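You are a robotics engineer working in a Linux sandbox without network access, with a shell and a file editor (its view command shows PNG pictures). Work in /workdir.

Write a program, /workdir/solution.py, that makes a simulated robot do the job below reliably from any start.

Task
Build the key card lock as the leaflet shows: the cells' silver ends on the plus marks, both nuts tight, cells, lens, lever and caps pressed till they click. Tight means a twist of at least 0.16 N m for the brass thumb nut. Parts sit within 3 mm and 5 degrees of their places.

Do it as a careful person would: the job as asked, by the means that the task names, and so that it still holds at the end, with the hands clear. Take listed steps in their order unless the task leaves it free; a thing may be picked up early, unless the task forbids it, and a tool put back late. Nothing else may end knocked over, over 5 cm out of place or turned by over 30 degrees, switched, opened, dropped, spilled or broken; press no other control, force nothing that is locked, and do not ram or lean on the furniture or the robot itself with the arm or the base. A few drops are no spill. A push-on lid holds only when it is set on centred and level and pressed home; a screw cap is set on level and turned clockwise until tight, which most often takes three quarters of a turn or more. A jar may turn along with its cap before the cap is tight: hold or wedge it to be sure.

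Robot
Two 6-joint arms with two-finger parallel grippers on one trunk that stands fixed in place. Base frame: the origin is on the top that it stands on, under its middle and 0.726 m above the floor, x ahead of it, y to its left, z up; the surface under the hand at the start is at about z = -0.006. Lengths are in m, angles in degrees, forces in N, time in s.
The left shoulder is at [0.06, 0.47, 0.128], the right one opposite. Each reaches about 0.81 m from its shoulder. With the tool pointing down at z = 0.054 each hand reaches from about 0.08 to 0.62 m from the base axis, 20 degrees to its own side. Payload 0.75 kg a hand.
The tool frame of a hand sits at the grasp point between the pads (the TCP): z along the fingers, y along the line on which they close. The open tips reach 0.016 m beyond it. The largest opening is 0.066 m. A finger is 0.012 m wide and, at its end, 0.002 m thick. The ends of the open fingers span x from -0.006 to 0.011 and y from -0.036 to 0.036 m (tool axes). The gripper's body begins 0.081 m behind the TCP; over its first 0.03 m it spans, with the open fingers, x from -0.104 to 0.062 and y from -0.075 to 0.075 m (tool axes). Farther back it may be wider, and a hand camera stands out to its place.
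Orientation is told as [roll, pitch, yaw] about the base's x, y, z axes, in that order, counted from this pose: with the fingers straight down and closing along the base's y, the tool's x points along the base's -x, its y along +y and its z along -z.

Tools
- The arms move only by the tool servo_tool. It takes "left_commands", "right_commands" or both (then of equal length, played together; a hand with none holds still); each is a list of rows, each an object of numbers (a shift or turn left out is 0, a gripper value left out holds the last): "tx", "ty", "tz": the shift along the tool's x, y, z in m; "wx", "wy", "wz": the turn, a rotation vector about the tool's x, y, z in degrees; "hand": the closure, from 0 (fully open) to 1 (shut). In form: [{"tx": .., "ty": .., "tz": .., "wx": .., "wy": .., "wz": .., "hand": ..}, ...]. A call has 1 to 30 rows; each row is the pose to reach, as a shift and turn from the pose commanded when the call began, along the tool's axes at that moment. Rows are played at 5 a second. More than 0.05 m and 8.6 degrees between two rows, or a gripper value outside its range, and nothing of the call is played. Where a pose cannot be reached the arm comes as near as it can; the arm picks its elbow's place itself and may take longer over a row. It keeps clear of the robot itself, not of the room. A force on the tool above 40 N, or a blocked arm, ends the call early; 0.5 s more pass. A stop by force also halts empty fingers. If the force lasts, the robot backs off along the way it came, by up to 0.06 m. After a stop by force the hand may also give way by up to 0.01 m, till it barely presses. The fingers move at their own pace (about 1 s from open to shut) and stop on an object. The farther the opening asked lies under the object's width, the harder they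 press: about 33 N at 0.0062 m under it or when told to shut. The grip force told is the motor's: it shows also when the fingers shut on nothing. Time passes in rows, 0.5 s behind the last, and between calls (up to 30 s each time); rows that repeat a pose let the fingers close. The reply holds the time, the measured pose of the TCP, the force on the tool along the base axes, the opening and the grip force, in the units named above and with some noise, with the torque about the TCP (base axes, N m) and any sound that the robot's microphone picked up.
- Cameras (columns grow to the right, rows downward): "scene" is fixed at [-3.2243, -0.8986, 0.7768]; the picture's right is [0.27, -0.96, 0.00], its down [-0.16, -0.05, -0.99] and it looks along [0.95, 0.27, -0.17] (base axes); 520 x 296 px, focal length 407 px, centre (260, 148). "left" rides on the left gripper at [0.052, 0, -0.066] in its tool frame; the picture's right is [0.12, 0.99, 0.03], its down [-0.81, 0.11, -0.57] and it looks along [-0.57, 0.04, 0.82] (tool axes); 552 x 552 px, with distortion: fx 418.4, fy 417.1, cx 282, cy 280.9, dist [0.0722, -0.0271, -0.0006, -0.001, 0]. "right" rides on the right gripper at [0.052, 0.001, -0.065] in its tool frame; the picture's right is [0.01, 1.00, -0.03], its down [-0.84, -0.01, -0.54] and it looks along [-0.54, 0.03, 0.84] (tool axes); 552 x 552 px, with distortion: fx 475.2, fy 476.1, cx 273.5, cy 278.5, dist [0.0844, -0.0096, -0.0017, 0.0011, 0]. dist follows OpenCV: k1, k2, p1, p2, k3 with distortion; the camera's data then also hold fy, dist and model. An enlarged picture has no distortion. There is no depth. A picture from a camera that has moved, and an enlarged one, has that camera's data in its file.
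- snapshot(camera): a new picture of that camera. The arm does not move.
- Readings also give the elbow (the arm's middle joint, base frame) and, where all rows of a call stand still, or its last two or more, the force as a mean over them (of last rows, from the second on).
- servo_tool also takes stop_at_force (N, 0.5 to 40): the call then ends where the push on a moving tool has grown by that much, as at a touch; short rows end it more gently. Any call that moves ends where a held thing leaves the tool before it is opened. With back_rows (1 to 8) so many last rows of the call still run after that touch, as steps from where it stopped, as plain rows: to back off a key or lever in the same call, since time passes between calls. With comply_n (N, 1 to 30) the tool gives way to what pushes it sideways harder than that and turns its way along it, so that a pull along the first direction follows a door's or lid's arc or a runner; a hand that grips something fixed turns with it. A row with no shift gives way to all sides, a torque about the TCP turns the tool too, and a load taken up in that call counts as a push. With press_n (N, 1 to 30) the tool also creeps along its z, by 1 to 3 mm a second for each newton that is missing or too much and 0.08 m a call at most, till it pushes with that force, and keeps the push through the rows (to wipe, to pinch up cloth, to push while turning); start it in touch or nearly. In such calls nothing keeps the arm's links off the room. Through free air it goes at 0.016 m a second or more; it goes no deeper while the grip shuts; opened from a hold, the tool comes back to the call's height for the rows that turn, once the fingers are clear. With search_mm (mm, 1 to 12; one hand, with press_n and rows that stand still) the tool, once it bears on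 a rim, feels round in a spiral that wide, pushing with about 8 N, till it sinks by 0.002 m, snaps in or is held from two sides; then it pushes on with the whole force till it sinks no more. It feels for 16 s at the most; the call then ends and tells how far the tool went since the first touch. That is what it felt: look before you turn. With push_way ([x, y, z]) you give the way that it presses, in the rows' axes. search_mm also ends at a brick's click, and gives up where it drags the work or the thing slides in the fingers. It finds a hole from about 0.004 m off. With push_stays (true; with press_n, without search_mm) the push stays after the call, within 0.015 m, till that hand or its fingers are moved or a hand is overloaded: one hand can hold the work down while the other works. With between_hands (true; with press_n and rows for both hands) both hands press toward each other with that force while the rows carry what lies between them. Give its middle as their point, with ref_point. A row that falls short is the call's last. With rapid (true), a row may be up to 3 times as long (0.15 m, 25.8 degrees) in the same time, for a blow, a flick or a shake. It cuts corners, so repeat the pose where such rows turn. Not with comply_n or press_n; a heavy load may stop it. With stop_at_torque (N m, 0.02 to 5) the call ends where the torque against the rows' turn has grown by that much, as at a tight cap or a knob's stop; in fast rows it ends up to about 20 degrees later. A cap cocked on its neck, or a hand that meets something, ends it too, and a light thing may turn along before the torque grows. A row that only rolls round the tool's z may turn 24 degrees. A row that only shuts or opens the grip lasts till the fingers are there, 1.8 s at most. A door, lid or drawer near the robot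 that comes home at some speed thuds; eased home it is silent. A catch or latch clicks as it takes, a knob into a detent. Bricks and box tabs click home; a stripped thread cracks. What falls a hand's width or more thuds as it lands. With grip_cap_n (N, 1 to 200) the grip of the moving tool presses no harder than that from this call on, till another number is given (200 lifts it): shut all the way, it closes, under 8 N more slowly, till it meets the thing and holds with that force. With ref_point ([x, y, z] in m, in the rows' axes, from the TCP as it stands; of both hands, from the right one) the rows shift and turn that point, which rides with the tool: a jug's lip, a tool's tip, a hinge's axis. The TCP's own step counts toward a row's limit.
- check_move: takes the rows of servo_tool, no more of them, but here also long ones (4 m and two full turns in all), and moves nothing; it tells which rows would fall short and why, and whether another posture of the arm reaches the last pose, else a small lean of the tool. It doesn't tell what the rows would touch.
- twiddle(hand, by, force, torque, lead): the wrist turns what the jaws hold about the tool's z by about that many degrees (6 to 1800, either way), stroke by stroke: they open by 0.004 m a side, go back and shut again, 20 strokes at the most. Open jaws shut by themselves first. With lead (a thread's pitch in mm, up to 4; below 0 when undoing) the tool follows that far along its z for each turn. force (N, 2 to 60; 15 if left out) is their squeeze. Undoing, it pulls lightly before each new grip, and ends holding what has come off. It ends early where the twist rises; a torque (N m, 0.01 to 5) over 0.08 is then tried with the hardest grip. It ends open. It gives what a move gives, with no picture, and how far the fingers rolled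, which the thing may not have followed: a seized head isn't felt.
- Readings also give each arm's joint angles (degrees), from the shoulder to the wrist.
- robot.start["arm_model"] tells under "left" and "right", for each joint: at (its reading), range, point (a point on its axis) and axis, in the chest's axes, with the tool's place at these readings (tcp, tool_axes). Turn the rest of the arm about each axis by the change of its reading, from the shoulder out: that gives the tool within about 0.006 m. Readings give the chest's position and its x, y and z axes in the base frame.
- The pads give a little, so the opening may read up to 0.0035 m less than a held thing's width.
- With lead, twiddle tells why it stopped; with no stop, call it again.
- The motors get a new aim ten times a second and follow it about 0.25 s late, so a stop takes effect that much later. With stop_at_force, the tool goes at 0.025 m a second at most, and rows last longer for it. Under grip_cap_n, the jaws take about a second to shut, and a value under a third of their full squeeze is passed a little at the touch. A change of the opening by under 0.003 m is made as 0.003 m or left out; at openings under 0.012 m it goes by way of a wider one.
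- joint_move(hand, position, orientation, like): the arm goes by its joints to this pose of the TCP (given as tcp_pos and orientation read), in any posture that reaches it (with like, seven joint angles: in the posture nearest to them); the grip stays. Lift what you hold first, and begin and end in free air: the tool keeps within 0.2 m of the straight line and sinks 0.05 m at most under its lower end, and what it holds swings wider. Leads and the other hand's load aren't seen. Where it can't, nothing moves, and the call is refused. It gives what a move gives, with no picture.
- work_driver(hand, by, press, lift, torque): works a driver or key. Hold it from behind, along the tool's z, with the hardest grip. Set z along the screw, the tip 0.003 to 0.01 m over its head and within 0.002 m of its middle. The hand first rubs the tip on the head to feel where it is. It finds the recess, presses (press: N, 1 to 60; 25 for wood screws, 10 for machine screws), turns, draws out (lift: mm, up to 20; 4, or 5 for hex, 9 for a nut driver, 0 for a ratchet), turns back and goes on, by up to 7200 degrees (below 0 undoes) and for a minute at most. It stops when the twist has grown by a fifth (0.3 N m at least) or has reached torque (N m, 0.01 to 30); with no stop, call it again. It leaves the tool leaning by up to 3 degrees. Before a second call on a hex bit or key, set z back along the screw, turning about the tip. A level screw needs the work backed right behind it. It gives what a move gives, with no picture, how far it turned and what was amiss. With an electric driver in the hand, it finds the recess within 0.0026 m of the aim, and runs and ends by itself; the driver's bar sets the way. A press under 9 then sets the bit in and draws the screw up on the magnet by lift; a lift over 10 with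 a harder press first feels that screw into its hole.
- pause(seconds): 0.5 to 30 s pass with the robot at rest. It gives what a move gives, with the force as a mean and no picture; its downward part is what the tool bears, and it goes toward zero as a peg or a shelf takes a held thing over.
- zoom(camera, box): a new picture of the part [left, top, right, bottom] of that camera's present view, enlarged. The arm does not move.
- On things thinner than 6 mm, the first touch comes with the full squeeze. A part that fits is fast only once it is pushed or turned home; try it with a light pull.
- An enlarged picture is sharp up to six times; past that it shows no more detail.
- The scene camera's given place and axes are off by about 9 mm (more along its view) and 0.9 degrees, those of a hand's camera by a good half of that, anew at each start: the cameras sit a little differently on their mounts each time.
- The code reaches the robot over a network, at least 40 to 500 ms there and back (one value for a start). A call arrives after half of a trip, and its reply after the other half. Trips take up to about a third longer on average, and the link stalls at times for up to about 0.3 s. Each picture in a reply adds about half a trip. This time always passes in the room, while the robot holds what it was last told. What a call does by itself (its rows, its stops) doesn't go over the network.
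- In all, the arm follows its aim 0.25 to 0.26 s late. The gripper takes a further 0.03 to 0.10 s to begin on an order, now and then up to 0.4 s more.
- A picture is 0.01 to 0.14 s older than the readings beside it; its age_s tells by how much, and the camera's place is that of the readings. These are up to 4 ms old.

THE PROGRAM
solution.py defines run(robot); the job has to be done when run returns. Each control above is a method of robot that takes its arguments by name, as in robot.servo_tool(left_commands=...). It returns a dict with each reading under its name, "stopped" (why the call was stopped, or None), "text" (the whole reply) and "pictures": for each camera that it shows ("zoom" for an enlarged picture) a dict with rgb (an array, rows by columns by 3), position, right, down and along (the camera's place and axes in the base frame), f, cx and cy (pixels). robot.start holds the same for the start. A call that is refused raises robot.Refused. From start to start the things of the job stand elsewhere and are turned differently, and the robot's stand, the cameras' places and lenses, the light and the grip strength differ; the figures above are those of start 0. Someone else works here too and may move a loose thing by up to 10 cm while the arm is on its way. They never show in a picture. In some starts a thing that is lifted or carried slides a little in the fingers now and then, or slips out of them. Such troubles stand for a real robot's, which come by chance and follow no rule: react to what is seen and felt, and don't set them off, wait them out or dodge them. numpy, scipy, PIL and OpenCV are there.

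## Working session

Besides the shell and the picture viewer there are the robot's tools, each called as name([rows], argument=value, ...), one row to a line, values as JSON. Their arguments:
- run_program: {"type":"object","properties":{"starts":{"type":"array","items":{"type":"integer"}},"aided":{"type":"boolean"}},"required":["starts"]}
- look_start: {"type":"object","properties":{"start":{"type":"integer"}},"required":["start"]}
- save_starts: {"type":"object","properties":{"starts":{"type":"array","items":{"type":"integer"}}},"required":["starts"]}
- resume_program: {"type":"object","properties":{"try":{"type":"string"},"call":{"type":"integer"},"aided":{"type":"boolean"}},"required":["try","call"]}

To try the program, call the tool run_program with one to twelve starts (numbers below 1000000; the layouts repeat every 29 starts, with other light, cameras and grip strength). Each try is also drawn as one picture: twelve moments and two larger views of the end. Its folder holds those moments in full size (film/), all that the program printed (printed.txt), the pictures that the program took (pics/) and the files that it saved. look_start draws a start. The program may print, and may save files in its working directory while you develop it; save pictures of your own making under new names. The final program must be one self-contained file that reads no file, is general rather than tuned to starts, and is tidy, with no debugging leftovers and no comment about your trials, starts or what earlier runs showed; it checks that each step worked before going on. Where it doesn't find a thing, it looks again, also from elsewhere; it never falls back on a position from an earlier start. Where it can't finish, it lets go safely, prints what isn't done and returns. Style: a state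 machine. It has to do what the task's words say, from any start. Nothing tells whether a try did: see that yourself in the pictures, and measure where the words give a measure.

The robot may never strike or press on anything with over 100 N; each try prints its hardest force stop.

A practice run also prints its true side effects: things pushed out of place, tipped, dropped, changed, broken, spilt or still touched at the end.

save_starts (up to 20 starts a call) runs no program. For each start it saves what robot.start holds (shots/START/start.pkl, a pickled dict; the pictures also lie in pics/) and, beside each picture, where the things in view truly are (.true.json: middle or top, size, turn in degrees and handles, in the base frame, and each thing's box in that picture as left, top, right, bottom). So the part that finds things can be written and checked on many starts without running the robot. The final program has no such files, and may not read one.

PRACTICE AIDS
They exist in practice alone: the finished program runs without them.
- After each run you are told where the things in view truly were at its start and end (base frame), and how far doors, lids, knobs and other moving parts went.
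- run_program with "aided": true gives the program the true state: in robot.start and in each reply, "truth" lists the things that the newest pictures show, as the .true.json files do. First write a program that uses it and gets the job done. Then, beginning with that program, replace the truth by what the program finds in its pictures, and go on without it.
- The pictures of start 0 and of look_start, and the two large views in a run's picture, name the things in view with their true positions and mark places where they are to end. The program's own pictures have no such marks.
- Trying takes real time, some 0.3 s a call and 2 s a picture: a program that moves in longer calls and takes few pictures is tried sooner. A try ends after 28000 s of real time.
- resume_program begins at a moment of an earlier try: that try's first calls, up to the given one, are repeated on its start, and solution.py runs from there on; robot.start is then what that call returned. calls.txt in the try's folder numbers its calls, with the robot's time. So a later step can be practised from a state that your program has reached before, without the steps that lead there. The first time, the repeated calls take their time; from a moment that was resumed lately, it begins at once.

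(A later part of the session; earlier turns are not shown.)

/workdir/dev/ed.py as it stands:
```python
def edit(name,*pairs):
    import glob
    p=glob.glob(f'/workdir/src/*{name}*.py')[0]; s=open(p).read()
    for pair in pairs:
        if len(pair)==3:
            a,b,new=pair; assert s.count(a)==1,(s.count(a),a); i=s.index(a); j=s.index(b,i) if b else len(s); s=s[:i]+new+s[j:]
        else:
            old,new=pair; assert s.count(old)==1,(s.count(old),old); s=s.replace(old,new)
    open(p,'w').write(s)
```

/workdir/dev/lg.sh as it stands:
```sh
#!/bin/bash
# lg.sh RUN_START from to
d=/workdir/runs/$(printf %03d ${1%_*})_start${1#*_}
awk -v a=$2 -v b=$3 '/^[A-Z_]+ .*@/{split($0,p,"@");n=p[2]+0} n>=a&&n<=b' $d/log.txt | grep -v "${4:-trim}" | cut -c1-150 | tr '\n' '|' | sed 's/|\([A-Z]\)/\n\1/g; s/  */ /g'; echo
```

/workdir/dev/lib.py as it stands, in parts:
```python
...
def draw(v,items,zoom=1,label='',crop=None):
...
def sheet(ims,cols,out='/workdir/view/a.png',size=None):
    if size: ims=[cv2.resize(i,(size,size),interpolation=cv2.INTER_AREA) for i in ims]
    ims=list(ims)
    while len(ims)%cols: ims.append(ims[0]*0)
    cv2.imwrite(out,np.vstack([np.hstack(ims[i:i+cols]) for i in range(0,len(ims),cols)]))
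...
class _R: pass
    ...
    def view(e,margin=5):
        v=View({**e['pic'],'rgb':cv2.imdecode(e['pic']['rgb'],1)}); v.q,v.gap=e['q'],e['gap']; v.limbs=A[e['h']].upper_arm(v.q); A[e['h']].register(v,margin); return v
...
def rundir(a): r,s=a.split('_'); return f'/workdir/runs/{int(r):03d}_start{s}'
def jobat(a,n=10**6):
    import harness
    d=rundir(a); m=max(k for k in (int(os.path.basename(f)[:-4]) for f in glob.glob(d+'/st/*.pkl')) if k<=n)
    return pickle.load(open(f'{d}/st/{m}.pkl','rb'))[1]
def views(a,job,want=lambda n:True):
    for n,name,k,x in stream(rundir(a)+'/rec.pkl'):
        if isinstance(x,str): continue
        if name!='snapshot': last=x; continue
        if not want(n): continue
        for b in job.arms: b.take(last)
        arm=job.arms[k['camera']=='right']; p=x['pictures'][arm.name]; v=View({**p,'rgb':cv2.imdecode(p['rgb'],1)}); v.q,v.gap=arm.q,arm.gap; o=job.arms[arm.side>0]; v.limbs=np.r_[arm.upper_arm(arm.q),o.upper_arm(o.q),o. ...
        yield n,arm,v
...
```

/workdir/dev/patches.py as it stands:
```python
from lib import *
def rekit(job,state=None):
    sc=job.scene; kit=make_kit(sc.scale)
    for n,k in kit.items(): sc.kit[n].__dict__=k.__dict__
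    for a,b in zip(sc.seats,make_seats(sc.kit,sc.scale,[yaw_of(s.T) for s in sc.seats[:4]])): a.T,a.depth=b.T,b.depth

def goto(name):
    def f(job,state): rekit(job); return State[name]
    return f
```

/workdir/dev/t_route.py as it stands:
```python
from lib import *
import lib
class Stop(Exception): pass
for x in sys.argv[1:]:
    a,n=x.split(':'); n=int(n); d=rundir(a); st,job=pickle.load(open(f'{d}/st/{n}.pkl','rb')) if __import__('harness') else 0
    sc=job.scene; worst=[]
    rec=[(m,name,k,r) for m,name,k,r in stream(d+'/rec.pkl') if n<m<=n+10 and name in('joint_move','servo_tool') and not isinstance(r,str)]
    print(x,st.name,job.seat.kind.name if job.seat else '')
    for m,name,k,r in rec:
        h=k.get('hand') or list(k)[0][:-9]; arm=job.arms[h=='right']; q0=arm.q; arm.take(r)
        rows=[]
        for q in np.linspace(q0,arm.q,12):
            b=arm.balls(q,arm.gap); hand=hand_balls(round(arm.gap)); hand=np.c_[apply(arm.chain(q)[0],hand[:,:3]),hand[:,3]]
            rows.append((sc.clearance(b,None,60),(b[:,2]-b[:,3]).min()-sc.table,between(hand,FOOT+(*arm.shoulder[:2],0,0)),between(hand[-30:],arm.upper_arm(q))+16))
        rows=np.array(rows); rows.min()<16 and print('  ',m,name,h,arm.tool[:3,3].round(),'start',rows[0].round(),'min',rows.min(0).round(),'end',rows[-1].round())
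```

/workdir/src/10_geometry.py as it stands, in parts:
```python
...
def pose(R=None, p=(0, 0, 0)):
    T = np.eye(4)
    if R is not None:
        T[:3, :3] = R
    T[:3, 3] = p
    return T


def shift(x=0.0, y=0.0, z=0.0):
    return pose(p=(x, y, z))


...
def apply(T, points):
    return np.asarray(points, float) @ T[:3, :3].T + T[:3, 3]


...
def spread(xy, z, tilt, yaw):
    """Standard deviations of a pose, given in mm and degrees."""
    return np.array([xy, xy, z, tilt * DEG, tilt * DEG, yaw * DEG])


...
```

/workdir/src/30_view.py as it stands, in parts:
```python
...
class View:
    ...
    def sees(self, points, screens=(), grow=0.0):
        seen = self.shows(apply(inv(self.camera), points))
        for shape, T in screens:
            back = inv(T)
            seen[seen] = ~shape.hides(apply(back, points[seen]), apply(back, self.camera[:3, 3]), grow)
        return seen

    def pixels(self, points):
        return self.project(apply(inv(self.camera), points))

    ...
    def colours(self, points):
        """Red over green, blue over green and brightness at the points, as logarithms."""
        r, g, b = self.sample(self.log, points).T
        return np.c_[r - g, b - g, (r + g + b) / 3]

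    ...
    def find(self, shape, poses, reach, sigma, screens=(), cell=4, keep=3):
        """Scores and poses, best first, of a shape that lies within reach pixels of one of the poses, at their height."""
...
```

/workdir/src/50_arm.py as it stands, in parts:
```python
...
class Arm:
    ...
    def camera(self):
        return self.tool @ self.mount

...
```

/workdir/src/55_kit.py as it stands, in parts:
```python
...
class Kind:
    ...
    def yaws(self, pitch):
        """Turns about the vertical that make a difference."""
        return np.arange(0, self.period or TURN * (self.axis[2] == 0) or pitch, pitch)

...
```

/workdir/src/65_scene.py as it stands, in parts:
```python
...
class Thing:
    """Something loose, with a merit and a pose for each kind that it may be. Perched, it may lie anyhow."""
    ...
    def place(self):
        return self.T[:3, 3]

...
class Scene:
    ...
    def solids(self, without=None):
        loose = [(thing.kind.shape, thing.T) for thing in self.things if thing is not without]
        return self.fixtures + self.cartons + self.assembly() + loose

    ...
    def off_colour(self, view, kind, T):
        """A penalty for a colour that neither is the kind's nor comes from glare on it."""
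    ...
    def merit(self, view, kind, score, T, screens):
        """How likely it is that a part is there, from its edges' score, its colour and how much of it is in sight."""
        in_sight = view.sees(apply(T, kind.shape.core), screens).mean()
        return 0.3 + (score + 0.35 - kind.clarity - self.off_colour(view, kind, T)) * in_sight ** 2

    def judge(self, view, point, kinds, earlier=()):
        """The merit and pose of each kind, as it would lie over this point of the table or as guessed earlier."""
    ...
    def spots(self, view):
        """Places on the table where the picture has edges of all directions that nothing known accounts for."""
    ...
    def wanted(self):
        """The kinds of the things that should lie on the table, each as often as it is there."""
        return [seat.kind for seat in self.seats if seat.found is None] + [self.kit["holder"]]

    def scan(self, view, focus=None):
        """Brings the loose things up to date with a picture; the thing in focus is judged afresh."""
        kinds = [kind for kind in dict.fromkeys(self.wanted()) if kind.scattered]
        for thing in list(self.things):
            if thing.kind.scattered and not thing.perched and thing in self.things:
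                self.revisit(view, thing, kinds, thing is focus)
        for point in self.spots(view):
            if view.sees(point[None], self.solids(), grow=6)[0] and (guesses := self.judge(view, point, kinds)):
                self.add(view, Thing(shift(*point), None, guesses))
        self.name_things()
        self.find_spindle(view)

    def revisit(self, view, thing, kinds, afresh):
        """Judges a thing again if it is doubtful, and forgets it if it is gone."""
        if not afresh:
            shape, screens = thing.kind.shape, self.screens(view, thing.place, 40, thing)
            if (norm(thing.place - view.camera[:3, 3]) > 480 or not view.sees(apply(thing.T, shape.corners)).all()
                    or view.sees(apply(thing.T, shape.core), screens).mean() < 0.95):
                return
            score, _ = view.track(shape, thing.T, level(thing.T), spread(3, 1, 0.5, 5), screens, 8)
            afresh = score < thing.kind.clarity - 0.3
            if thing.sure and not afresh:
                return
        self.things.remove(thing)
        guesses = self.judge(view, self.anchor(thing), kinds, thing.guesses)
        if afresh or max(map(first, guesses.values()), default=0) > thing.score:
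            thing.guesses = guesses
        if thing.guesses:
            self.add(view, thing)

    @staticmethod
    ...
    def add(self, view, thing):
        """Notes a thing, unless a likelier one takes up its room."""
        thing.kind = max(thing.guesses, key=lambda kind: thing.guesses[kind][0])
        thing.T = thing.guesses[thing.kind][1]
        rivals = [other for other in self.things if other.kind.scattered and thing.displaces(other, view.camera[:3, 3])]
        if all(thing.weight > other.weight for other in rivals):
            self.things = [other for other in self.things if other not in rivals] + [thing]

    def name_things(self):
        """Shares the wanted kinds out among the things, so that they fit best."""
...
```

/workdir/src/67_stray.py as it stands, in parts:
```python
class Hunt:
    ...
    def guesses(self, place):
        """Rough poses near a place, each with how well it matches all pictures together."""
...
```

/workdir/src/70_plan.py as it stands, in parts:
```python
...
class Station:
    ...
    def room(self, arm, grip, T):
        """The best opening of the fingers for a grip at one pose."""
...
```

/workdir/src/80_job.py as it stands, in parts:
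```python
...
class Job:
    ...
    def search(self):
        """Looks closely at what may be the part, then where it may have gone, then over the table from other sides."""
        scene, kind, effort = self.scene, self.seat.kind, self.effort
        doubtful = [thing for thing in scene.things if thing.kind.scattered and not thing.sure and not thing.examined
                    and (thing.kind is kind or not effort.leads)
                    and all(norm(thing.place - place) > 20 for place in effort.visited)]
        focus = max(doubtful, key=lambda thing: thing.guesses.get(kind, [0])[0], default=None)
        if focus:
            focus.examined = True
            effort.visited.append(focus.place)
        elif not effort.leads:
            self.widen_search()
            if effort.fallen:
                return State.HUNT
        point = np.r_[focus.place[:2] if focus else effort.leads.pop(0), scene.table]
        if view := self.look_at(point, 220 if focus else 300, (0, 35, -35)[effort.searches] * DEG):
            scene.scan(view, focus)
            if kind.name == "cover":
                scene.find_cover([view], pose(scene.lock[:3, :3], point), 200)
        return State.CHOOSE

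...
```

View /workdir/view/a.png

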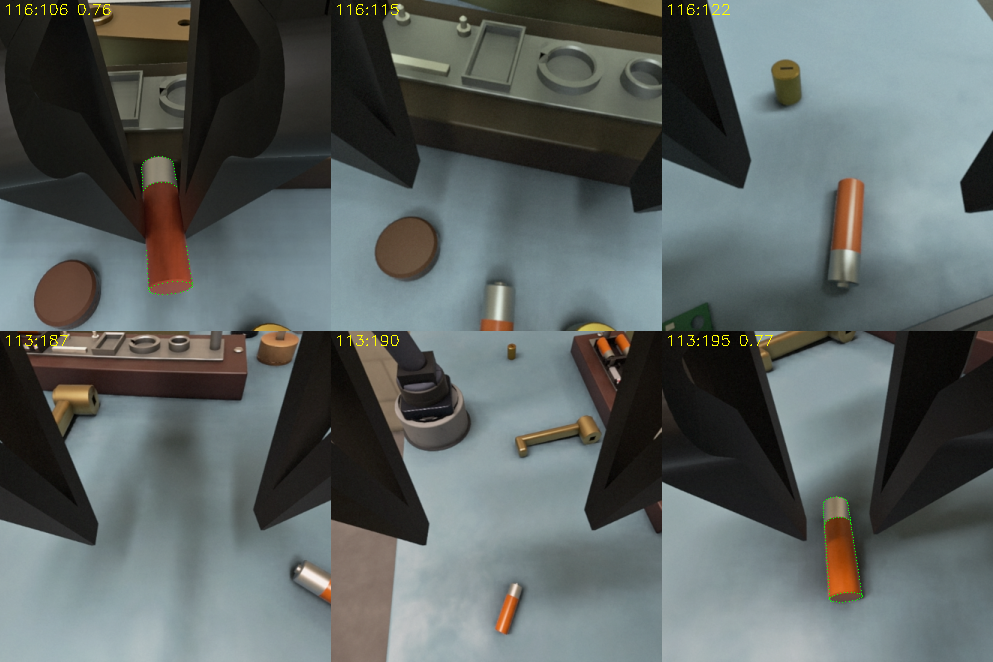

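run_program(starts=[109,117,118,119,120,121,122,123])

```text
start 109: the program ran to its end; ended at 1582 s after 845 calls; force stops 0; side effects: none; picture: runs/034_start109/film.png
truly, at the start (base frame, m): circuit board middle [0.291, 0.191, -0.001], turned -94.0 degrees; reader coil middle [0.164, -0.219, -0.003], turned 149.0 degrees; lock motor middle [0.131, 0.078, 0.001], turned -161.0 degrees; lever hub middle [0.342, 0.058, 0.0], turned 13.0 degrees; spring ring middle [0.443, 0.239, -0.003], turned 84.0 degrees; square spindle middle [0.429, -0.333, 0.021], turned -147.0 degrees; key cylinder middle [0.532, 0.153, 0.003], turned 1.0 degrees; lock cover middle [0.46, -0.104, 0.008], turned -89.0 degrees; orange lock cell middle [0.225, -0.469, -0.002], turned -9.0 degrees; orange lock cell middle [0.377, 0.107, -0.002], turned 9.0 degrees; orange lock cell middle [0.197, -0.352, -0.002], turned 1.0 degrees; orange lock cell middle [0.243, -0.519, -0.002], turned 73.0 degrees; brass thumb nut middle [0.44, -0.467, -0.001], turned 32.0 degrees; brass thumb nut middle [0.224, 0.109, -0.001], turned 87.0 degrees; reader lens middle [0.322, 0.25, -0.002], turned 23.0 degrees; keyhole cap middle [0.56, -0.425, -0.002], turned 178.0 degrees
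truly, at the end (base frame, m): lock cover middle [0.304, -0.144, 0.036], turned -92.0 degrees; brass thumb nut middle [0.3, -0.294, 0.054], turned 149.0 degrees; brass thumb nut middle [0.31, 0.008, 0.054], turned -87.0 degrees; reader lens middle [0.305, -0.142, 0.054], turned 79.0 degrees; keyhole cap middle [0.3, -0.257, 0.054], turned -171.0 degrees; door lever middle [0.255, -0.218, 0.066], turned -92.0 degrees; lever cap middle [0.302, -0.22, 0.085], turned 22.0 degrees; wooden spindle holder middle [0.428, -0.334, 0.002], turned -42.0 degrees; carton of spare cells middle [0.536, 0.331, 0.021], turned -109.0 degrees; carton of blank cards middle [0.498, -0.677, 0.024], turned -90.0 degrees
pick: the right arm stopped: out of reach
inspect: the spring ring is not where it was
The lock is built.
sim 1582 real 2051 cpu 152

start 117: the program ran to its end; ended at 748 s after 366 calls; force stops 0; side effects: none; picture: runs/034_start117/film.png
truly, at the start (base frame, m): circuit board middle [0.476, 0.264, -0.002], turned 67.0 degrees; reader coil middle [0.143, 0.019, -0.004], turned 30.0 degrees; lock motor middle [0.078, -0.336, 0.0], turned 178.0 degrees; lever hub middle [0.442, -0.417, 0.0], turned 15.0 degrees; spring ring middle [0.201, 0.472, -0.004], turned 53.0 degrees; key cylinder middle [0.202, -0.32, 0.003], turned -32.0 degrees; lock cover middle [0.391, -0.048, 0.008], turned 85.0 degrees; orange lock cell middle [0.61, 0.378, -0.002], turned 108.0 degrees; orange lock cell middle [0.405, 0.208, -0.002], turned 60.0 degrees; orange lock cell middle [0.222, -0.389, -0.002], turned -23.0 degrees; orange lock cell middle [0.521, 0.416, -0.002], turned 134.0 degrees; brass thumb nut middle [0.015, -0.315, -0.002], turned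 -31.0 degrees; brass thumb nut middle [0.045, -0.214, -0.002], turned 124.0 degrees; reader lens middle [0.248, 0.4, -0.003], turned -40.0 degrees; keyhole cap middle [0.324, 0.329, -0.003], turned 111.0 degrees; door lever middle [0.389, -0.302, 0.003], turned 135.0 degrees
truly, at the end (base frame, m): circuit board middle [0.274, 0.042, 0.036], turned -100.0 degrees; reader coil middle [0.143, 0.019, -0.004], turned 30.0 degrees; lock motor middle [0.266, -0.001, 0.034], turned -101.0 degrees; lever hub middle [0.26, -0.037, 0.033], turned -102.0 degrees; spring ring middle [0.259, -0.043, 0.036], turned 134.0 degrees; square spindle middle [0.143, -0.242, 0.022], turned 70.0 degrees; lock cover middle [0.391, -0.048, 0.008], turned 85.0 degrees; orange lock cell middle [0.269, 0.104, 0.034], turned -100.0 degrees; orange lock cell middle [0.311, 0.156, 0.034], turned -101.0 degrees; orange lock cell middle [0.301, 0.098, 0.034], turned -101.0 degrees; orange lock cell middle [0.279, 0.162, 0.034], turned -100.0 degrees; brass thumb nut middle [0.045, -0.214, -0.002], turned 124.0 degrees; reader lens middle [0.248, 0.4, -0.003], turned -40.0 degrees; keyhole cap middle [0.324, 0.329, -0.003], turned 111.0 degrees; door lever middle [0.389, -0.302, 0.003], turned 135.0 degrees; lever cap middle [0.169, 0.156, -0.003], turned -78.0 degrees
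sim 748 real 983 cpu 129

start 118: the program ran to its end; ended at 1563 s after 779 calls; force stops 0; side effects: none; picture: runs/034_start118/film.png
truly, at the start (base frame, m): circuit board middle [0.223, 0.463, 0.004], turned 162.0 degrees; reader coil middle [0.366, 0.359, 0.002], turned 41.0 degrees; lock motor middle [0.377, -0.386, 0.006], turned -52.0 degrees; lever hub middle [0.478, -0.254, 0.006], turned -48.0 degrees; spring ring middle [0.21, -0.169, 0.002], turned 16.0 degrees; square spindle middle [0.377, -0.13, 0.028], turned 165.0 degrees; key cylinder middle [0.215, 0.365, 0.008], turned 85.0 degrees; lock cover middle [0.424, 0.13, 0.014], turned 101.0 degrees; orange lock cell middle [0.067, 0.243, 0.004], turned 10.0 degrees; orange lock cell middle [0.264, -0.246, 0.004], turned -102.0 degrees; orange lock cell middle [0.285, 0.401, 0.004], turned -41.0 degrees; orange lock cell middle [0.311, -0.312, 0.004], turned -80.0 degrees; brass thumb nut middle [0.11, 0.084, 0.004], turned 39.0 degrees; brass thumb nut middle [0.241, 0.612, 0.004], turned 26.0 degrees; reader lens middle [0.146, -0.06, 0.003], turned 73.0 degrees; keyhole cap middle [0.365, 0.507, 0.003], turned -167.0 degrees
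truly, at the end (base frame, m): lock cover middle [0.27, 0.089, 0.044], turned -81.0 degrees; brass thumb nut middle [0.296, -0.072, 0.064], turned -42.0 degrees; brass thumb nut middle [0.246, 0.248, 0.064], turned 84.0 degrees; reader lens middle [0.27, 0.09, 0.063], turned -38.0 degrees; keyhole cap middle [0.289, -0.032, 0.063], turned 172.0 degrees; door lever middle [0.233, -0.001, 0.076], turned -80.0 degrees; lever cap middle [0.283, 0.007, 0.097], turned -100.0 degrees; carton of spare cells middle [0.474, 0.62, 0.028], turned -89.0 degrees; wooden spindle holder middle [0.377, -0.13, 0.008], turned -89.0 degrees; carton of blank cards middle [0.593, -0.333, 0.027], turned -38.0 degrees; card lock leaflet middle [0.576, 0.169, 0.137], turned -79.0 degrees
pick: the hub has moved
inspect: the hub is not where it was
The lock is built.
sim 1563 real 2006 cpu 133

start 119: the program ran to its end; ended at 1657 s after 801 calls; force stops 0; side effects: none; picture: runs/034_start119/film.png
truly, at the start (base frame, m): circuit board middle [0.203, 0.238, 0.005], turned -150.0 degrees; reader coil middle [-0.04, 0.193, 0.003], turned -173.0 degrees; lock motor middle [-0.046, 0.28, 0.007], turned -118.0 degrees; lever hub middle [0.069, 0.151, 0.006], turned 90.0 degrees; spring ring middle [0.232, -0.516, 0.003], turned -4.0 degrees; square spindle middle [0.297, -0.287, 0.029], turned 10.0 degrees; key cylinder middle [0.287, -0.413, 0.009], turned 18.0 degrees; lock cover middle [0.317, -0.071, 0.015], turned -79.0 degrees; orange lock cell middle [0.158, 0.349, 0.004], turned -176.0 degrees; orange lock cell middle [0.605, -0.379, 0.004], turned 35.0 degrees; orange lock cell middle [0.288, 0.173, 0.004], turned -148.0 degrees; orange lock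 cell middle [0.297, 0.283, 0.004], turned 178.0 degrees; brass thumb nut middle [0.446, -0.385, 0.004], turned 179.0 degrees; brass thumb nut middle [0.197, -0.377, 0.004], turned 99.0 degrees; reader lens middle [0.118, -0.057, 0.004], turned 43.0 degrees; keyhole cap middle [0.38, -0.353, 0.003], turned -75.0 degrees
truly, at the end (base frame, m): lock cover middle [0.21, -0.034, 0.045], turned -80.0 degrees; brass thumb nut middle [0.181, 0.129, 0.065], turned -50.0 degrees; brass thumb nut middle [0.24, -0.194, 0.065], turned 54.0 degrees; reader lens middle [0.21, -0.032, 0.065], turned -82.0 degrees; keyhole cap middle [0.232, -0.155, 0.064], turned 69.0 degrees; door lever middle [0.175, -0.126, 0.078], turned -79.0 degrees; lever cap middle [0.225, -0.116, 0.099], turned 137.0 degrees; carton of spare cells middle [0.347, 0.507, 0.027], turned -125.0 degrees; wooden spindle holder middle [0.296, -0.287, 0.008], turned -96.0 degrees; carton of blank cards middle [0.577, -0.509, 0.028], turned -102.0 degrees
inspect: the hub needs another grip
The lock is built.
sim 1657 real 2068 cpu 137

start 120: the program ran to its end; ended at 734 s after 455 calls; force stops 0; side effects: none; picture: runs/034_start120/film.png
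truly, at the start (base frame, m): circuit board middle [0.077, 0.266, 0.005], turned -51.0 degrees; reader coil middle [0.296, -0.431, 0.004], turned 122.0 degrees; lock motor middle [0.452, 0.295, 0.007], turned 8.0 degrees; lever hub middle [0.239, -0.392, 0.007], turned 139.0 degrees; spring ring middle [0.23, 0.237, 0.004], turned -33.0 degrees; square spindle middle [0.374, -0.253, 0.027], turned -17.0 degrees; key cylinder middle [0.407, -0.33, 0.009], turned -78.0 degrees; lock cover middle [0.373, -0.037, 0.014], turned -91.0 degrees; orange lock cell middle [0.297, 0.192, 0.005], turned -51.0 degrees; orange lock cell middle [0.292, 0.353, 0.005], turned -122.0 degrees; orange lock cell middle [0.385, 0.22, 0.005], turned 84.0 degrees; brass thumb nut middle [0.254, -0.456, 0.005], turned -36.0 degrees; brass thumb nut middle [0.199, 0.166, 0.005], turned -33.0 degrees; reader lens middle [0.496, -0.504, 0.004], turned 90.0 degrees; keyhole cap middle [0.262, -0.54, 0.004], turned -139.0 degrees; door lever middle [0.174, -0.166, 0.009], turned 80.0 degrees
truly, at the end (base frame, m): circuit board middle [0.247, -0.104, 0.04], turned -91.0 degrees; reader coil middle [0.296, -0.431, 0.004], turned 122.0 degrees; lock motor middle [0.246, -0.141, 0.038], turned -92.0 degrees; lever hub middle [0.245, -0.175, 0.037], turned -93.0 degrees; spring ring middle [0.245, -0.18, 0.04], turned -11.0 degrees; key cylinder middle [0.407, -0.33, 0.009], turned -78.0 degrees; lock cover middle [0.373, -0.037, 0.014], turned -91.0 degrees; orange lock cell middle [0.236, 0.007, 0.038], turned -91.0 degrees; orange lock cell middle [0.264, -0.048, 0.038], turned -92.0 degrees; orange lock cell middle [0.265, 0.006, 0.039], turned -91.0 degrees; orange lock cell middle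 [0.234, -0.047, 0.038], turned -91.0 degrees; brass thumb nut middle [0.254, -0.456, 0.005], turned -36.0 degrees; brass thumb nut middle [0.199, 0.166, 0.005], turned -33.0 degrees; reader lens middle [0.496, -0.504, 0.004], turned 90.0 degrees; keyhole cap middle [0.262, -0.54, 0.004], turned -139.0 degrees; door lever middle [0.174, -0.166, 0.009], turned 80.0 degrees
pick: the right arm stopped: out of reach
push: the spring ring does not enter its seat
sim 734 real 1028 cpu 122

start 121: the program ran to its end; ended at 1574 s after 788 calls; force stops 0; side effects: none; picture: runs/034_start121/film.png
truly, at the start (base frame, m): circuit board middle [0.48, 0.347, 0.001], turned -108.0 degrees; reader coil middle [0.127, -0.036, -0.001], turned 14.0 degrees; lock motor middle [0.479, -0.337, 0.003], turned -46.0 degrees; lever hub middle [0.255, -0.448, 0.002], turned -36.0 degrees; spring ring middle [0.27, 0.388, -0.001], turned -115.0 degrees; key cylinder middle [0.221, -0.346, 0.005], turned 23.0 degrees; lock cover middle [0.434, 0.011, 0.01], turned -82.0 degrees; orange lock cell middle [0.025, 0.138, 0.0], turned 145.0 degrees; orange lock cell middle [0.116, -0.237, 0.0], turned -19.0 degrees; orange lock cell middle [0.339, 0.264, 0.0], turned -80.0 degrees; orange lock cell middle [0.076, 0.062, 0.0], turned 179.0 degrees; brass thumb nut middle [0.255, 0.315, 0.0], turned 159.0 degrees; brass thumb nut middle [0.089, -0.297, 0.0], turned 83.0 degrees; reader lens middle [0.075, -0.142, 0.0], turned 123.0 degrees; keyhole cap middle [0.183, 0.38, -0.001], turned -81.0 degrees; door lever middle [0.406, -0.327, 0.005], turned 43.0 degrees
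truly, at the end (base frame, m): lock cover middle [0.279, 0.015, 0.04], turned -86.0 degrees; brass thumb nut middle [0.268, 0.174, 0.059], turned 29.0 degrees; brass thumb nut middle [0.288, -0.144, 0.059], turned -163.0 degrees; reader lens middle [0.279, 0.017, 0.059], turned 82.0 degrees; keyhole cap middle [0.287, -0.105, 0.058], turned 87.0 degrees; door lever middle [0.235, -0.07, 0.071], turned -85.0 degrees; lever cap middle [0.284, -0.066, 0.092], turned -173.0 degrees; wooden spindle holder middle [0.25, -0.272, 0.004], turned -61.0 degrees; carton of blank cards middle [0.491, -0.465, 0.023], turned -83.0 degrees; carton of spare cells middle [0.515, 0.502, 0.022], turned -73.0 degrees
pick: the cell has moved
The lock is built.
sim 1574 real 2021 cpu 138

start 122: the program ran to its end; ended at 1419 s after 783 calls; force stops 0; side effects: none; picture: runs/034_start122/film.png
truly, at the start (base frame, m): circuit board middle [0.254, 0.409, 0.005], turned 48.0 degrees; lock motor middle [0.393, 0.275, 0.007], turned 61.0 degrees; lever hub middle [0.168, 0.27, 0.007], turned 179.0 degrees; spring ring middle [0.481, -0.321, 0.003], turned 45.0 degrees; key cylinder middle [0.48, -0.273, 0.009], turned 33.0 degrees; lock cover middle [0.353, 0.057, 0.015], turned -102.0 degrees; orange lock cell middle [0.324, -0.364, 0.005], turned -111.0 degrees; orange lock cell middle [0.236, 0.298, 0.005], turned -103.0 degrees; orange lock cell middle [0.059, 0.108, 0.005], turned -12.0 degrees; orange lock cell middle [0.311, 0.345, 0.005], turned -142.0 degrees; brass thumb nut middle [0.265, -0.21, 0.005], turned -118.0 degrees; brass thumb nut middle [0.199, -0.167, 0.005], turned -129.0 degrees; reader lens middle [0.33, 0.438, 0.004],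 turned -144.0 degrees; keyhole cap middle [0.39, -0.172, 0.004], turned -81.0 degrees; door lever middle [0.328, -0.227, 0.01], turned -86.0 degrees; lever cap middle [0.16, -0.325, 0.004], turned -128.0 degrees
truly, at the end (base frame, m): lock cover middle [0.245, 0.066, 0.047], turned -94.0 degrees; brass thumb nut middle [0.257, 0.232, 0.066], turned 10.0 degrees; brass thumb nut middle [0.234, -0.102, 0.066], turned -68.0 degrees; reader lens middle [0.245, 0.067, 0.066], turned -150.0 degrees; keyhole cap middle [0.236, -0.06, 0.066], turned 35.0 degrees; door lever middle [0.187, -0.016, 0.08], turned -93.0 degrees; lever cap middle [0.239, -0.019, 0.101], turned 77.0 degrees; carton of blank cards middle [0.482, -0.468, 0.03], turned -90.0 degrees; carton of spare cells middle [0.532, 0.549, 0.03], turned -133.0 degrees; wooden spindle holder middle [0.16, -0.078, 0.009], turned -78.0 degrees
inspect: the hub needs another grip
The lock is built.
sim 1419 real 1882 cpu 148

start 123: the program ran to its end; ended at 1490 s after 803 calls; force stops 0; side effects: none; picture: runs/034_start123/film.png
truly, at the start (base frame, m): circuit board middle [0.112, 0.211, 0.006], turned 23.0 degrees; reader coil middle [-0.07, -0.247, 0.004], turned -99.0 degrees; lock motor middle [0.585, 0.371, 0.008], turned -12.0 degrees; lever hub middle [0.443, 0.387, 0.008], turned -15.0 degrees; spring ring middle [0.325, 0.59, 0.004], turned 20.0 degrees; square spindle middle [0.229, -0.194, 0.03], turned -168.0 degrees; key cylinder middle [0.098, -0.145, 0.01], turned 56.0 degrees; lock cover middle [0.375, 0.022, 0.016], turned -95.0 degrees; orange lock cell middle [0.238, 0.44, 0.005], turned 95.0 degrees; orange lock cell middle [0.344, -0.337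, 0.005], turned -145.0 degrees; orange lock cell middle [0.234, 0.312, 0.005], turned -133.0 degrees; orange lock cell middle [0.196, -0.397, 0.005], turned -69.0 degrees; brass thumb nut middle [0.379, -0.193, 0.006], turned 55.0 degrees; brass thumb nut middle [0.162, 0.017, 0.006], turned -152.0 degrees; reader lens middle [0.469, 0.23, 0.005], turned -33.0 degrees; keyhole cap middle [0.124, -0.071, 0.005], turned -166.0 degrees
truly, at the end (base frame, m): lock cover middle [0.258, 0.051, 0.047], turned -104.0 degrees; brass thumb nut middle [0.22, -0.109, 0.066], turned -177.0 degrees; brass thumb nut middle [0.298, 0.209, 0.066], turned -135.0 degrees; reader lens middle [0.258, 0.052, 0.066], turned 45.0 degrees; keyhole cap middle [0.229, -0.069, 0.065], turned 60.0 degrees; door lever middle [0.189, -0.018, 0.079], turned -103.0 degrees; lever cap middle [0.238, -0.03, 0.1], turned 73.0 degrees; carton of blank cards middle [0.358, -0.459, 0.027], turned -88.0 degrees; wooden spindle holder middle [0.229, -0.195, 0.01], turned -94.0 degrees
inspect: the cell is not where it was
The lock is built.
sim 1490 real 2033 cpu 182
```

```bash
cd /workdir/dev; python digest.py 34; cat > t_miss.py <<'E'
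from lib import *
a,name,x,y=sys.argv[1],sys.argv[2],float(sys.argv[3]),float(sys.argv[4]); lo=int(sys.argv[5]) if len(sys.argv)>5 else 0
from patches import *
job=jobat(a); rekit(job); sc=job.scene; k=sc.kit[name]; p=np.array([x,y,sc.table]); ims=[]
print([(t.kind.name,t.place.round(),{g.name:round(s[0],2) for g,s in t.guesses.items()}) for t in sc.things if norm(t.place-p)<40])
for n,arm,v in views(a,job,lambda m:m>lo):
    if not v.sees(p[None]+5*Z)[0] or norm(v.camera[:3,3]-p)>420: continue
    s,T=v.find(k.shape,[pose(rot(Z*w),p)@r for w in k.yaws(.3) for r in k.rests],60,spread(5,1.5,.5,10))[0]
    aa=np.linspace(0,TURN,60); around=T[:3,3]+np.c_[np.cos(aa),np.sin(aa),0*aa]*np.tile([35,50,70],20)[:,None]
    table=v.colours(around[v.sees(around)]); blue=table[:,1]-table[:,0]; own=v.colours(apply(T,k.shape.core if k.patch is None else k.patch)); tb=np.median(table[blue>=np.median(blue)],0)
    print(n,'%.0f'%norm(v.camera[:3,3]-p),'score %.2f col %.2f merit %.2f'%(s,sc.off_colour(v,k,T),sc.merit(v,k,s,T,[])),np.median(own,0)-tb,tb)
    ims.append(draw(v,[(k.shape,inv(v.camera)@T)],2,str(n),(*v.pixels(T[:3,3]),50)))
    if len(ims)==6: break
sheet(ims,6)
E
python t_miss.py 34_117 coil 143 19 60;  python t_miss.py 34_120 coil 296 -431
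```

```text
109 FINISH lever cap | route-5 @45; search cell @176; !pick: right arm stopped: out of reach @181; search hub @215; !inspect: spring ring is not where it was @297; search spring ring @302; set_down spring ring @314; set_down key cylinder @388; set_down lever x2 @652; press lever @715; press keyhole cap @769
117 CHOOSE coil | search cell @183; search motor @241; search coil x21 @321
118 FINISH lever cap | !pick: hub has moved @213; !inspect: hub is not where it was @217; search hub @221; set_down lever x2 @624
119 FINISH lever cap | search cell x3 @129; !inspect: hub needs another grip @219; search coil @346; set_down lever x2 @645
120 CHOOSE coil | route-13 @47; search cell @175; !pick: right arm stopped: out of reach @180; set_down motor @257; line_up spring ring x3 @352; !push: spring ring does not enter its seat @378; search coil x21 @408; route-33 @445; route-10 @448
121 FINISH lever cap | !pick: cell has moved @95; set_down lever x2 @624
122 FINISH lever cap | !inspect: hub needs another grip @214; set_down nut @462; set_down lever x2 @621
123 FINISH lever cap | !inspect: cell is not where it was @151; set_down cell @166; search cell @204; search motor @263; search coil @347; search lever x2 @632; set_down lever @645; press lever @686
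[('keyhole cap', array([144.,  20.,  -7.]), {'keyhole cap': np.float64(0.71)})]
78 365 score 0.79 col 0.03 merit 0.70 [ 0.73 -0.36 -0.46] [-0.13  0.04  5.13]
80 396 score 0.73 col 0.01 merit 0.44 [ 0.64 -0.38 -0.63] [-0.12  0.03  5.16]
97 395 score 0.69 col 0.04 merit 0.41 [ 0.57 -0.3  -0.95] [-0.13  0.03  5.14]
100 383 score 0.10 col 0.31 merit -0.28 [-0.   -0.01  0.04] [ 0.04 -0.05  3.47]
200 234 score 0.75 col 0.05 merit 0.41 [ 0.59 -0.33 -1.03] [-0.12  0.03  5.35]
239 256 score 0.77 col 0.03 merit 0.34 [ 0.5  -0.32 -0.95] [-0.02  0.08  5.03]
[('keyhole cap', array([ 291., -429.,   -2.]), {'keyhole cap': np.float64(0.74)})]
38 389 score 0.62 col 0.04 merit 0.51 [ 0.65 -0.39 -0.98] [-0.13  0.04  5.07]
58 400 score 0.74 col 0.02 merit 0.65 [ 0.79 -0.48 -0.8 ] [-0.12  0.03  5.04]
64 349 score 0.72 col 0.01 merit 0.64 [ 0.7  -0.57 -0.33] [-0.1   0.03  5.13]
68 360 score 0.77 col 0.01 merit 0.69 [ 0.82 -0.49 -0.53] [-0.12  0.03  5.  ]
70 411 score 0.75 col 0.01 merit 0.67 [ 0.8  -0.51 -0.48] [-0.12  0.03  4.93]
220 182 score 0.70 col 0.00 merit 0.58 [ 0.79 -0.52 -0.6 ] [-0.13  0.03  5.01]
```

View /workdir/view/a.png

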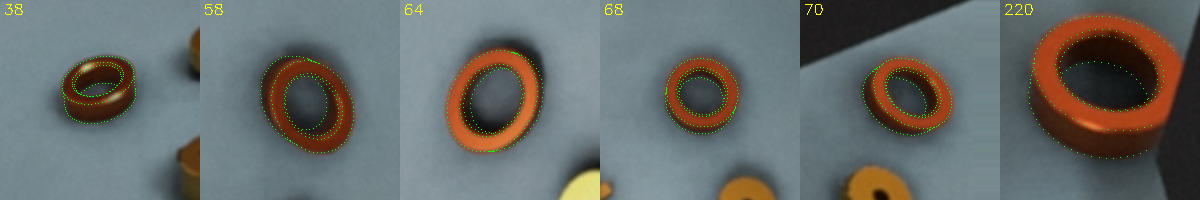

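```bash
cd /workdir/dev; cat > q.py <<'E'
from lib import *
import harness
for a,p in (('34_117',(143,19,0)),('34_120',(296,-431,0))):
    last=None
    for n in sorted(int(os.path.basename(f)[:-4]) for f in glob.glob(rundir(a)+'/st/*.pkl')):
        sc=jobat(a,n).scene
        if not sc: continue
        s=[(t.kind.name,t.place.round().tolist(),{g.name:round(float(s[0]),2) for g,s in t.guesses.items()}) for t in sc.things if norm(t.place-p)<30 or t.kind.name=='keyhole cap']
        if s!=last: print(n,s)
        last=s
E
python q.py; grep -n "def cap_shape" -B6 -A6 ../src/45_parts.py
```

```text
95 [('keyhole cap', [144.0, 20.0, -7.0], {'keyhole cap': 0.71}), ('keyhole cap', [326.0, 331.0, -8.0], {'keyhole cap': 0.64})]
94 [('keyhole cap', [258.0, -540.0, -3.0], {'nut': 0.44, 'keyhole cap': 0.73}), ('keyhole cap', [291.0, -429.0, -2.0], {'keyhole cap': 0.74})]
1:def cap_shape(radius, bore, top):
2-    s = Shape().tube(radius, 0.4, top - 1.5, bore + 0.5).tube(radius - 1.5, 5.8, top, edges="t")
3-    return s.circle(radius, 5.8).circle(bore + 0.5, 0).circle(bore, 5.8)
4-
5-
6-def nut_shape():
7-    return Shape().tube(11.8, 5, 14).tube(7, 0.4, 5).circle(3.15, 14).circle(3.15, 0.4)
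```

```bash
cd /workdir/dev; cat > q.py <<'E'
from lib import *
import harness
ims=[]
for a,p in (('34_117',(143,19,0)),('34_120',(296,-431,0))):
    job=jobat(a,100); sc=job.scene; sc.things=[]
    for s in sc.seats: s.found=None
    kinds=[k for k in sc.kit.values() if k.scattered]
    for n,arm,v in views(a,job,lambda m:45<m<95):
        for pt in sc.spots(v):
            if norm(pt-p)<35:
                g=sc.judge(v,pt,kinds); print(n,pt,{k.name:(round(float(s[0]),2),s[1][:2,3].round().tolist()) for k,s in g.items()})
                ims.append(draw(v,[(k.shape,inv(v.camera)@s[1]) for k,s in g.items() if k.name!='coil'],2,str(n),(*v.pixels(pt),50)))
sheet(ims[:6],6)
print({k.name:len(k.shape.points) for k in kinds})
E
python q.py
```

```text
52 [154.42  21.62  -1.44] {'coil': (0.67, [144.0, 19.0])}
52 [130.74  22.12  -1.44] {'coil': (0.67, [144.0, 19.0])}
54 [137.38  20.3   -1.44] {'coil': (0.73, [143.0, 19.0])}
56 [162.85  16.92  -1.44] {}
76 [157.22  14.66  -1.44] {'coil': (0.63, [147.0, 18.0])}
76 [137.57  13.47  -1.44] {'coil': (0.63, [147.0, 18.0])}
78 [151.4   17.52  -1.44] {'coil': (0.7, [145.0, 20.0])}
80 [136.82  23.76  -1.44] {'coil': (0.43, [146.0, 23.0])}
80 [152.93  18.16  -1.44] {'coil': (0.43, [146.0, 23.0])}
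58 [ 295.36 -421.82    4.52] {'coil': (0.66, [291.0, -429.0])}
58 [ 288.86 -431.83    4.52] {'coil': (0.66, [291.0, -429.0])}
64 [ 292.44 -426.86    4.52] {'coil': (0.66, [292.0, -431.0])}
66 [ 293.79 -437.56    4.52] {}
68 [ 289.63 -436.72    4.52] {'coil': (0.69, [291.0, -430.0])}
70 [ 289.34 -419.76    4.52] {'coil': (0.67, [292.0, -429.0])}
70 [ 295.29 -439.91    4.52] {'coil': (0.67, [292.0, -429.0])}
{'cell': 165, 'hub': 228, 'motor': 360, 'board': 481, 'spring ring': 344, 'coil': 279, 'key cylinder': 112, 'holder': 214, 'nut': 200, 'lever': 449, 'keyhole cap': 283, 'lens': 492, 'lever cap': 334}
```

View /workdir/view/a.png

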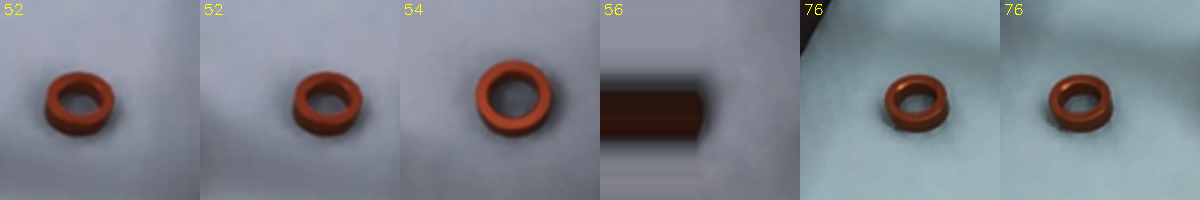

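```bash
cd /workdir/dev; cat > e.py <<'E'
from ed import *
edit('65_scene',('''    def scan(self, view, focus=None):''','''        self.name_things()
''','''    def certain(self, thing):
        """Whether the thing is sure, and there are no more such things than there should be."""
        alike = sum(other.sure for other in self.things if other.kind is thing.kind)
        return thing.sure and alike <= self.wanted().count(thing.kind)

    def scan(self, view, focus=None, wary=False):
        """Brings the loose things up to date with a picture. The thing in focus is judged afresh;
        if wary, nothing is taken for certain."""
        kinds = [kind for kind in dict.fromkeys(self.wanted()) if kind.scattered]
        for thing in list(self.things):
            if thing.kind.scattered and not thing.perched and thing in self.things:
                self.revisit(view, thing, kinds, thing is focus, wary)
        for point in self.spots(view):
            apart = all(norm((thing.place - point)[:2]) > 16 for thing in self.things)
            if apart and view.sees(point[None], self.solids(), grow=6)[0]:
                self.add(view, Thing(shift(*point), None, self.judge(view, point, kinds)))
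'''),
("def revisit(self, view, thing, kinds, afresh):","def revisit(self, view, thing, kinds, afresh, wary):"),
("            if thing.sure and not afresh:","            if self.certain(thing) and not (afresh or wary):"),
('''        if afresh or max(map(first, guesses.values()), default=0) > thing.score:
            thing.guesses = guesses
        if thing.guesses:
            self.add(view, thing)
''','''        to_beat = thing.score if thing.kind in guesses else min(thing.score, 0.58)
        if afresh or any(score > to_beat for score, _ in guesses.values()):
            thing.guesses = guesses
        self.add(view, thing)
'''),
('''        """Notes a thing, unless a likelier one takes up its room."""
''','''        """Notes a thing, unless it is of no kind or a likelier one takes up its room."""
        if not thing.guesses:
            return
'''))
edit('80_job',('''        doubtful = [thing for thing in scene.things if thing.kind.scattered and not thing.sure and not thing.examined
                    and (thing.kind is kind or not effort.leads)''','''        doubtful = [thing for thing in scene.things if thing.kind.scattered and not scene.certain(thing)
                    and not thing.examined and (thing.kind is kind or not effort.leads)'''),
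("scene.scan(view, focus)","scene.scan(view, focus, effort.searches > 0)"))
E
python e.py; ./lg.sh 34_120 175 195 "trim" | cut -c1-260; ./lg.sh 34_120 335 400 "trim\|route\|off" | cut -c1-420; ./lg.sh 34_120 445 450 | cut -c1-200;  ./lg.sh 34_120 47 47 | cut -c1-500
```

```text
CHOOSE cell @175 t=279| plan cell none
SEARCH cell @175 t=279| route 0 7| off 0.07 3.13| off 0.24 2.62| # 178
CHOOSE cell @178 t=284| plan cell right cost 15 (6,9) gaps 27,20 from [ 121. -587.] to seat lean 30
INSPECT cell @178 t=284| route 0 7| off 0.45 2.13| # 180| seen cell 0.74 [0.15 -0.98 0.5 0. -0.17 0.37]
PICK cell @180 t=289| # 183| close 0.66 [0.65 0.44 -0.31 -0. 0.04 -0.43]
SETBACK the right arm stopped: out of reach
RECOVER cell @184 t=297
CHOOSE cell @185 t=298| plan cell right cost 15 (12,3) gaps 18,20 from [ 120. -587.] to seat lean 18
INSPECT cell @185 t=298| route 0 7| off 0.85 2.54| # 188| seen cell 0.77 [-0.87 -0.23 -0.35 0. -0.1 0.33]
PICK cell @188 t=302| # 191| close 0.67 [0.7 -0.08 0.07 0. -0.04 0.07]| off 1.68 18.22| glided [0.42 0.28 2.12]| landed [0.33 0.16 2.13]| gripped 11.50 12.85 [-0.48 -0.43 1.64 0.33 -0.14 0.4 ] [4.4 -1.5 10.6]| # 196| held 0.69 11.50 [-0.53 0.01 1.07 0.38 0.17 
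CARRY spring ring @335 t=543| # 338| held 0.66 36.60 [-0.6 0.04 0.39 0.18 -0.22 -0.14]| located 0.60 0.72 [-1.25 -0.35 0.62] [-0.05 -0.07 0.02]
LINE_UP spring ring @338 t=552| # 340| held 0.65 36.60 [-0.59 0.07 0.37 0.31 -0.32 -0.21]| located 0.53 0.00 [-1.19 0.33 0.7 ] [-0.05 -0.07 0.02]
PUSH spring ring @346 t=565| push 2.00 [0.18 -0.48 12.09] [0.3 -0.23 -0.26] [0.6 -0.9 0.5] 36.60| push 2.00 [0.26 -1.94 8.41] [-0.2 -0.22 -0.01] [1.9 -5.5 7.3] 36.60| push 2.00 [0.11 -1.67 6.16] [-0.44 -0.22 -0.02] [0.5 1.4 9. ] 36.60| push 2.00 [0.13 -1.59 6.16] [-0.56 -0.23 -0.06] [-1.2 2.5 13. ] 36.60| push 4.67 [0.08 -0.51 5.93] [-0.16 -0.11 -0.08] [1.1 -3.6 7.9] 36.60| push 8.22 [-0.07 -0.42 5.99] [-0.27 -0.21 -
LINE_UP spring ring @352 t=576| # 354| held 0.19 36.60 [-4.91 -0.13 -1.02 0.18 4.15 -0.12]| located 0.54 0.00 [-1.05 0.29 0.71] [-0.05 -0.07 0.02]
PUSH spring ring @360 t=589| push 2.00 [-0.2 -0.33 9.5 ] [0.51 -0.11 -0.21] [-0.8 2.8 0.1] 36.60| push 2.00 [0.11 -0.76 5.99] [-0.22 -0.19 0.05] [1. -3.8 6.7] 36.60| push 2.00 [0.14 -1.39 5.84] [-0.53 -0.2 0.08] [-1.9 2.9 8.5] 36.60| push 4.67 [-0.09 -0.29 5.73] [-0.24 -0.05 -0.19] [0. -1.3 6. ] 36.60| push 8.22 [0.03 -0.38 5.62] [-0.12 -0.26 0.14] [1.1 -2.2 12.8] 36.60
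LINE_UP spring ring @365 t=598| # 367| held 0.18 36.60 [-5.69 -0.23 -0.43 0.33 4.65 -0.2 ]| located 0.53 0.00 [-1.13 0.38 0.64] [-0.05 -0.07 0.02]
PUSH spring ring @368 t=601| push 2.00 [-1.02 -0.74 13.67] [0.14 0.13 0.04] [-1.4 3.5 1.2] 36.60| push 2.00 [-0.41 -0.75 7.78] [0.06 0.04 0.02] [0.4 -3. 1.8] 36.60| push 2.00 [-0. -1.68 5.72] [-0.46 -0.16 -0.02] [-1.7 4.2 10.7] 36.60| push 2.00 [0.09 -1.56 5.86] [-0.45 -0.2 -0.07] [-1.6 2.7 14.3] 36.60| push 4.67 [-0.17 -0.57 5.55] [-0.23 -0.23 0.02] [0.5 -1.6 5.6] 36.60| push 8.22 [-0.03 -0.64 5.49] [-0.32 -0.16 -0.
LINE_UP spring ring @374 t=612| # 376| held 0.15 36.60 [-5.77 0.25 -0.62 0.05 4.46 -0.04]| located 0.52 0.00 [-1.14 0.2 0.6 ] [-0.05 -0.07 0.02]
PUSH spring ring @378 t=616| push 2.00 [0.07 -1.25 7.97] [0.11 0.32 0.3 ] [-1. 3.5 -0.4] 36.60| push 2.00 [0.5 -1.41 6. ] [-0.33 -0.11 -0.14] [1.5 -4.9 7.1] 36.60| push 2.00 [0.44 -1.41 5.65] [-0.64 -0.21 -0.15] [-1.3 2.8 13.3] 36.60| push 4.67 [0.21 -0.3 5.48] [-0.11 -0.28 0.03] [-0.7 4.2 7.4] 36.60| push 8.22 [0.29 -0.29 5.44] [-0.32 -0.23 -0.18] [-0.3 0.7 11.5] 36.60
SETBACK the spring ring does not enter its seat
RECOVER spring ring @383 t=626| # 386| held 0.11 36.60 [2.23 0.29 1.81 0.54 3.09 -0.33]
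CARRY spring ring @386 t=629| # 388| held 0.11 36.60 [-5.81 0.12 -1.2 0.36 1.08 -0.24]| located 0.57 0.71 [-1.38 -0.65 -0.02] [-0.11 0.54 -0.01]
LINE_UP spring ring @388 t=631| # 390| held 0.11 36.60 [2.26 0.09 1.69 -0.24 3.07 0.12]| located 0.52 0.00 [-1.04 -0.06 0.73] [-0.11 0.54 -0.01]
PUSH spring ring @396 t=645| push 2.00 [0.52 -0. 9.11] [0.87 -0.32 -0.05] [-0.8 2. 0.4] 36.60| push 2.00 [0.03 -1.06 5.65] [0.05 -0.16 -0.12] [2.3 -6.9 1.8] 36.60| push 2.00 [0.05 -1.05 5.34] [-0.51 -0.06 -0.18] [-1. 3.9 13.5] 36.60| push 4.67 [-0.42 2.46 -1.21] [0.81 0.12 0.31] [-2.1 3.8 4.1] 36.30|
CHOOSE coil @445 t=720| plan coil none
SEARCH coil @445 t=720| route 1 -32.76| off 0.96 2.39| off 0.39 3.67| # 448
CHOOSE coil @448 t=724| plan coil none
SEARCH coil @448 t=724| route 1 -9.94| off 1.33 3.44| off 1.26 2.26| # 451|
SURVEY @47 t=66|leaflet 0.69 [463.4 -201.09 0.47]| route 0 7| off 0.90 1.85| # 50| route 0 7| off 0.85 1.55| # 52| route 0 7| off 0.87 2.87| # 54| route 0 7| off 1.24 5.03| # 56| route 0 7| off 0.57 5.41| # 58| route 0 7| off 1.57 4.13| # 60| route 0 7| off 0.46 6.04| # 62| route 0 7| off 1.33 2.80| # 64| route 0 7| off 0.72 2.57| # 66| route 0 7| off 0.66 3.21| # 68| route 0 7| off 0.44 2.27| # 70| route 0 7| off 0.97 1.92| route 0 7| off 0.78 2.70| off 1.34 2.21| # 75| route 0 7| off 1.08 5.93
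```

```bash
cd /workdir/dev; python show.py 34_120 338 340 354 386 z=0.6 c=4; sed -i 's/m<=n+10/m<=n+int(os.environ.get("K",10))/' t_route.py; K=7 python t_route.py 34_120:445; ./lg.sh 34_120 47 47 | grep -o ".\{60\}route . -.\{60\}"; ./lg.sh 34_120 400 410 | cut -c1-500 | head -2
```

```text
34_120:445 SEARCH coil
   447 joint_move left [201. 557. 199.] start [ 28. 240. 188. 177.] min [-15. 185.  94. 112.] end [ 24. 185.  94. 112.]
   449 joint_move left [268. 403. 256.] start [ 24. 185.  94. 112.] min [  8. 185.  94. 112.] end [ 60. 242. 171. 165.]
e 0 7| off 1.69 5.60| # 85| route 0 7| off 0.79 3.87| # 87| route 1 -12.98| off 1.17 3.17| off 0.37 3.20| # 90| route 0 6.61| off
CHECK spring ring @402 t=654| route 0 7| off 0.76 3.02| route 0 7| off 0.76 4.06| # 406| route 0 7| off 0.30 4.00| # 408| located 0.56 0.84 [0.35 -0.8 0.08] [-0.22 0.47 -0.01]| measured 0.77 [-0.29 -0.71 1.84 0.56 0.63 -0. ]| located 0.50 0.67 [0.22 0.4 0.29] [-0.31 0.46 -0.03]| measured 0.62 [-0.78 -1.41 0.89 0.96 0.32 0. ]| sits spring ring 0.77 [-0.68 -0.49 0.32] [0.56 0.63 -0. ] False
CHOOSE spring ring @408 t=669| plan coil none
```

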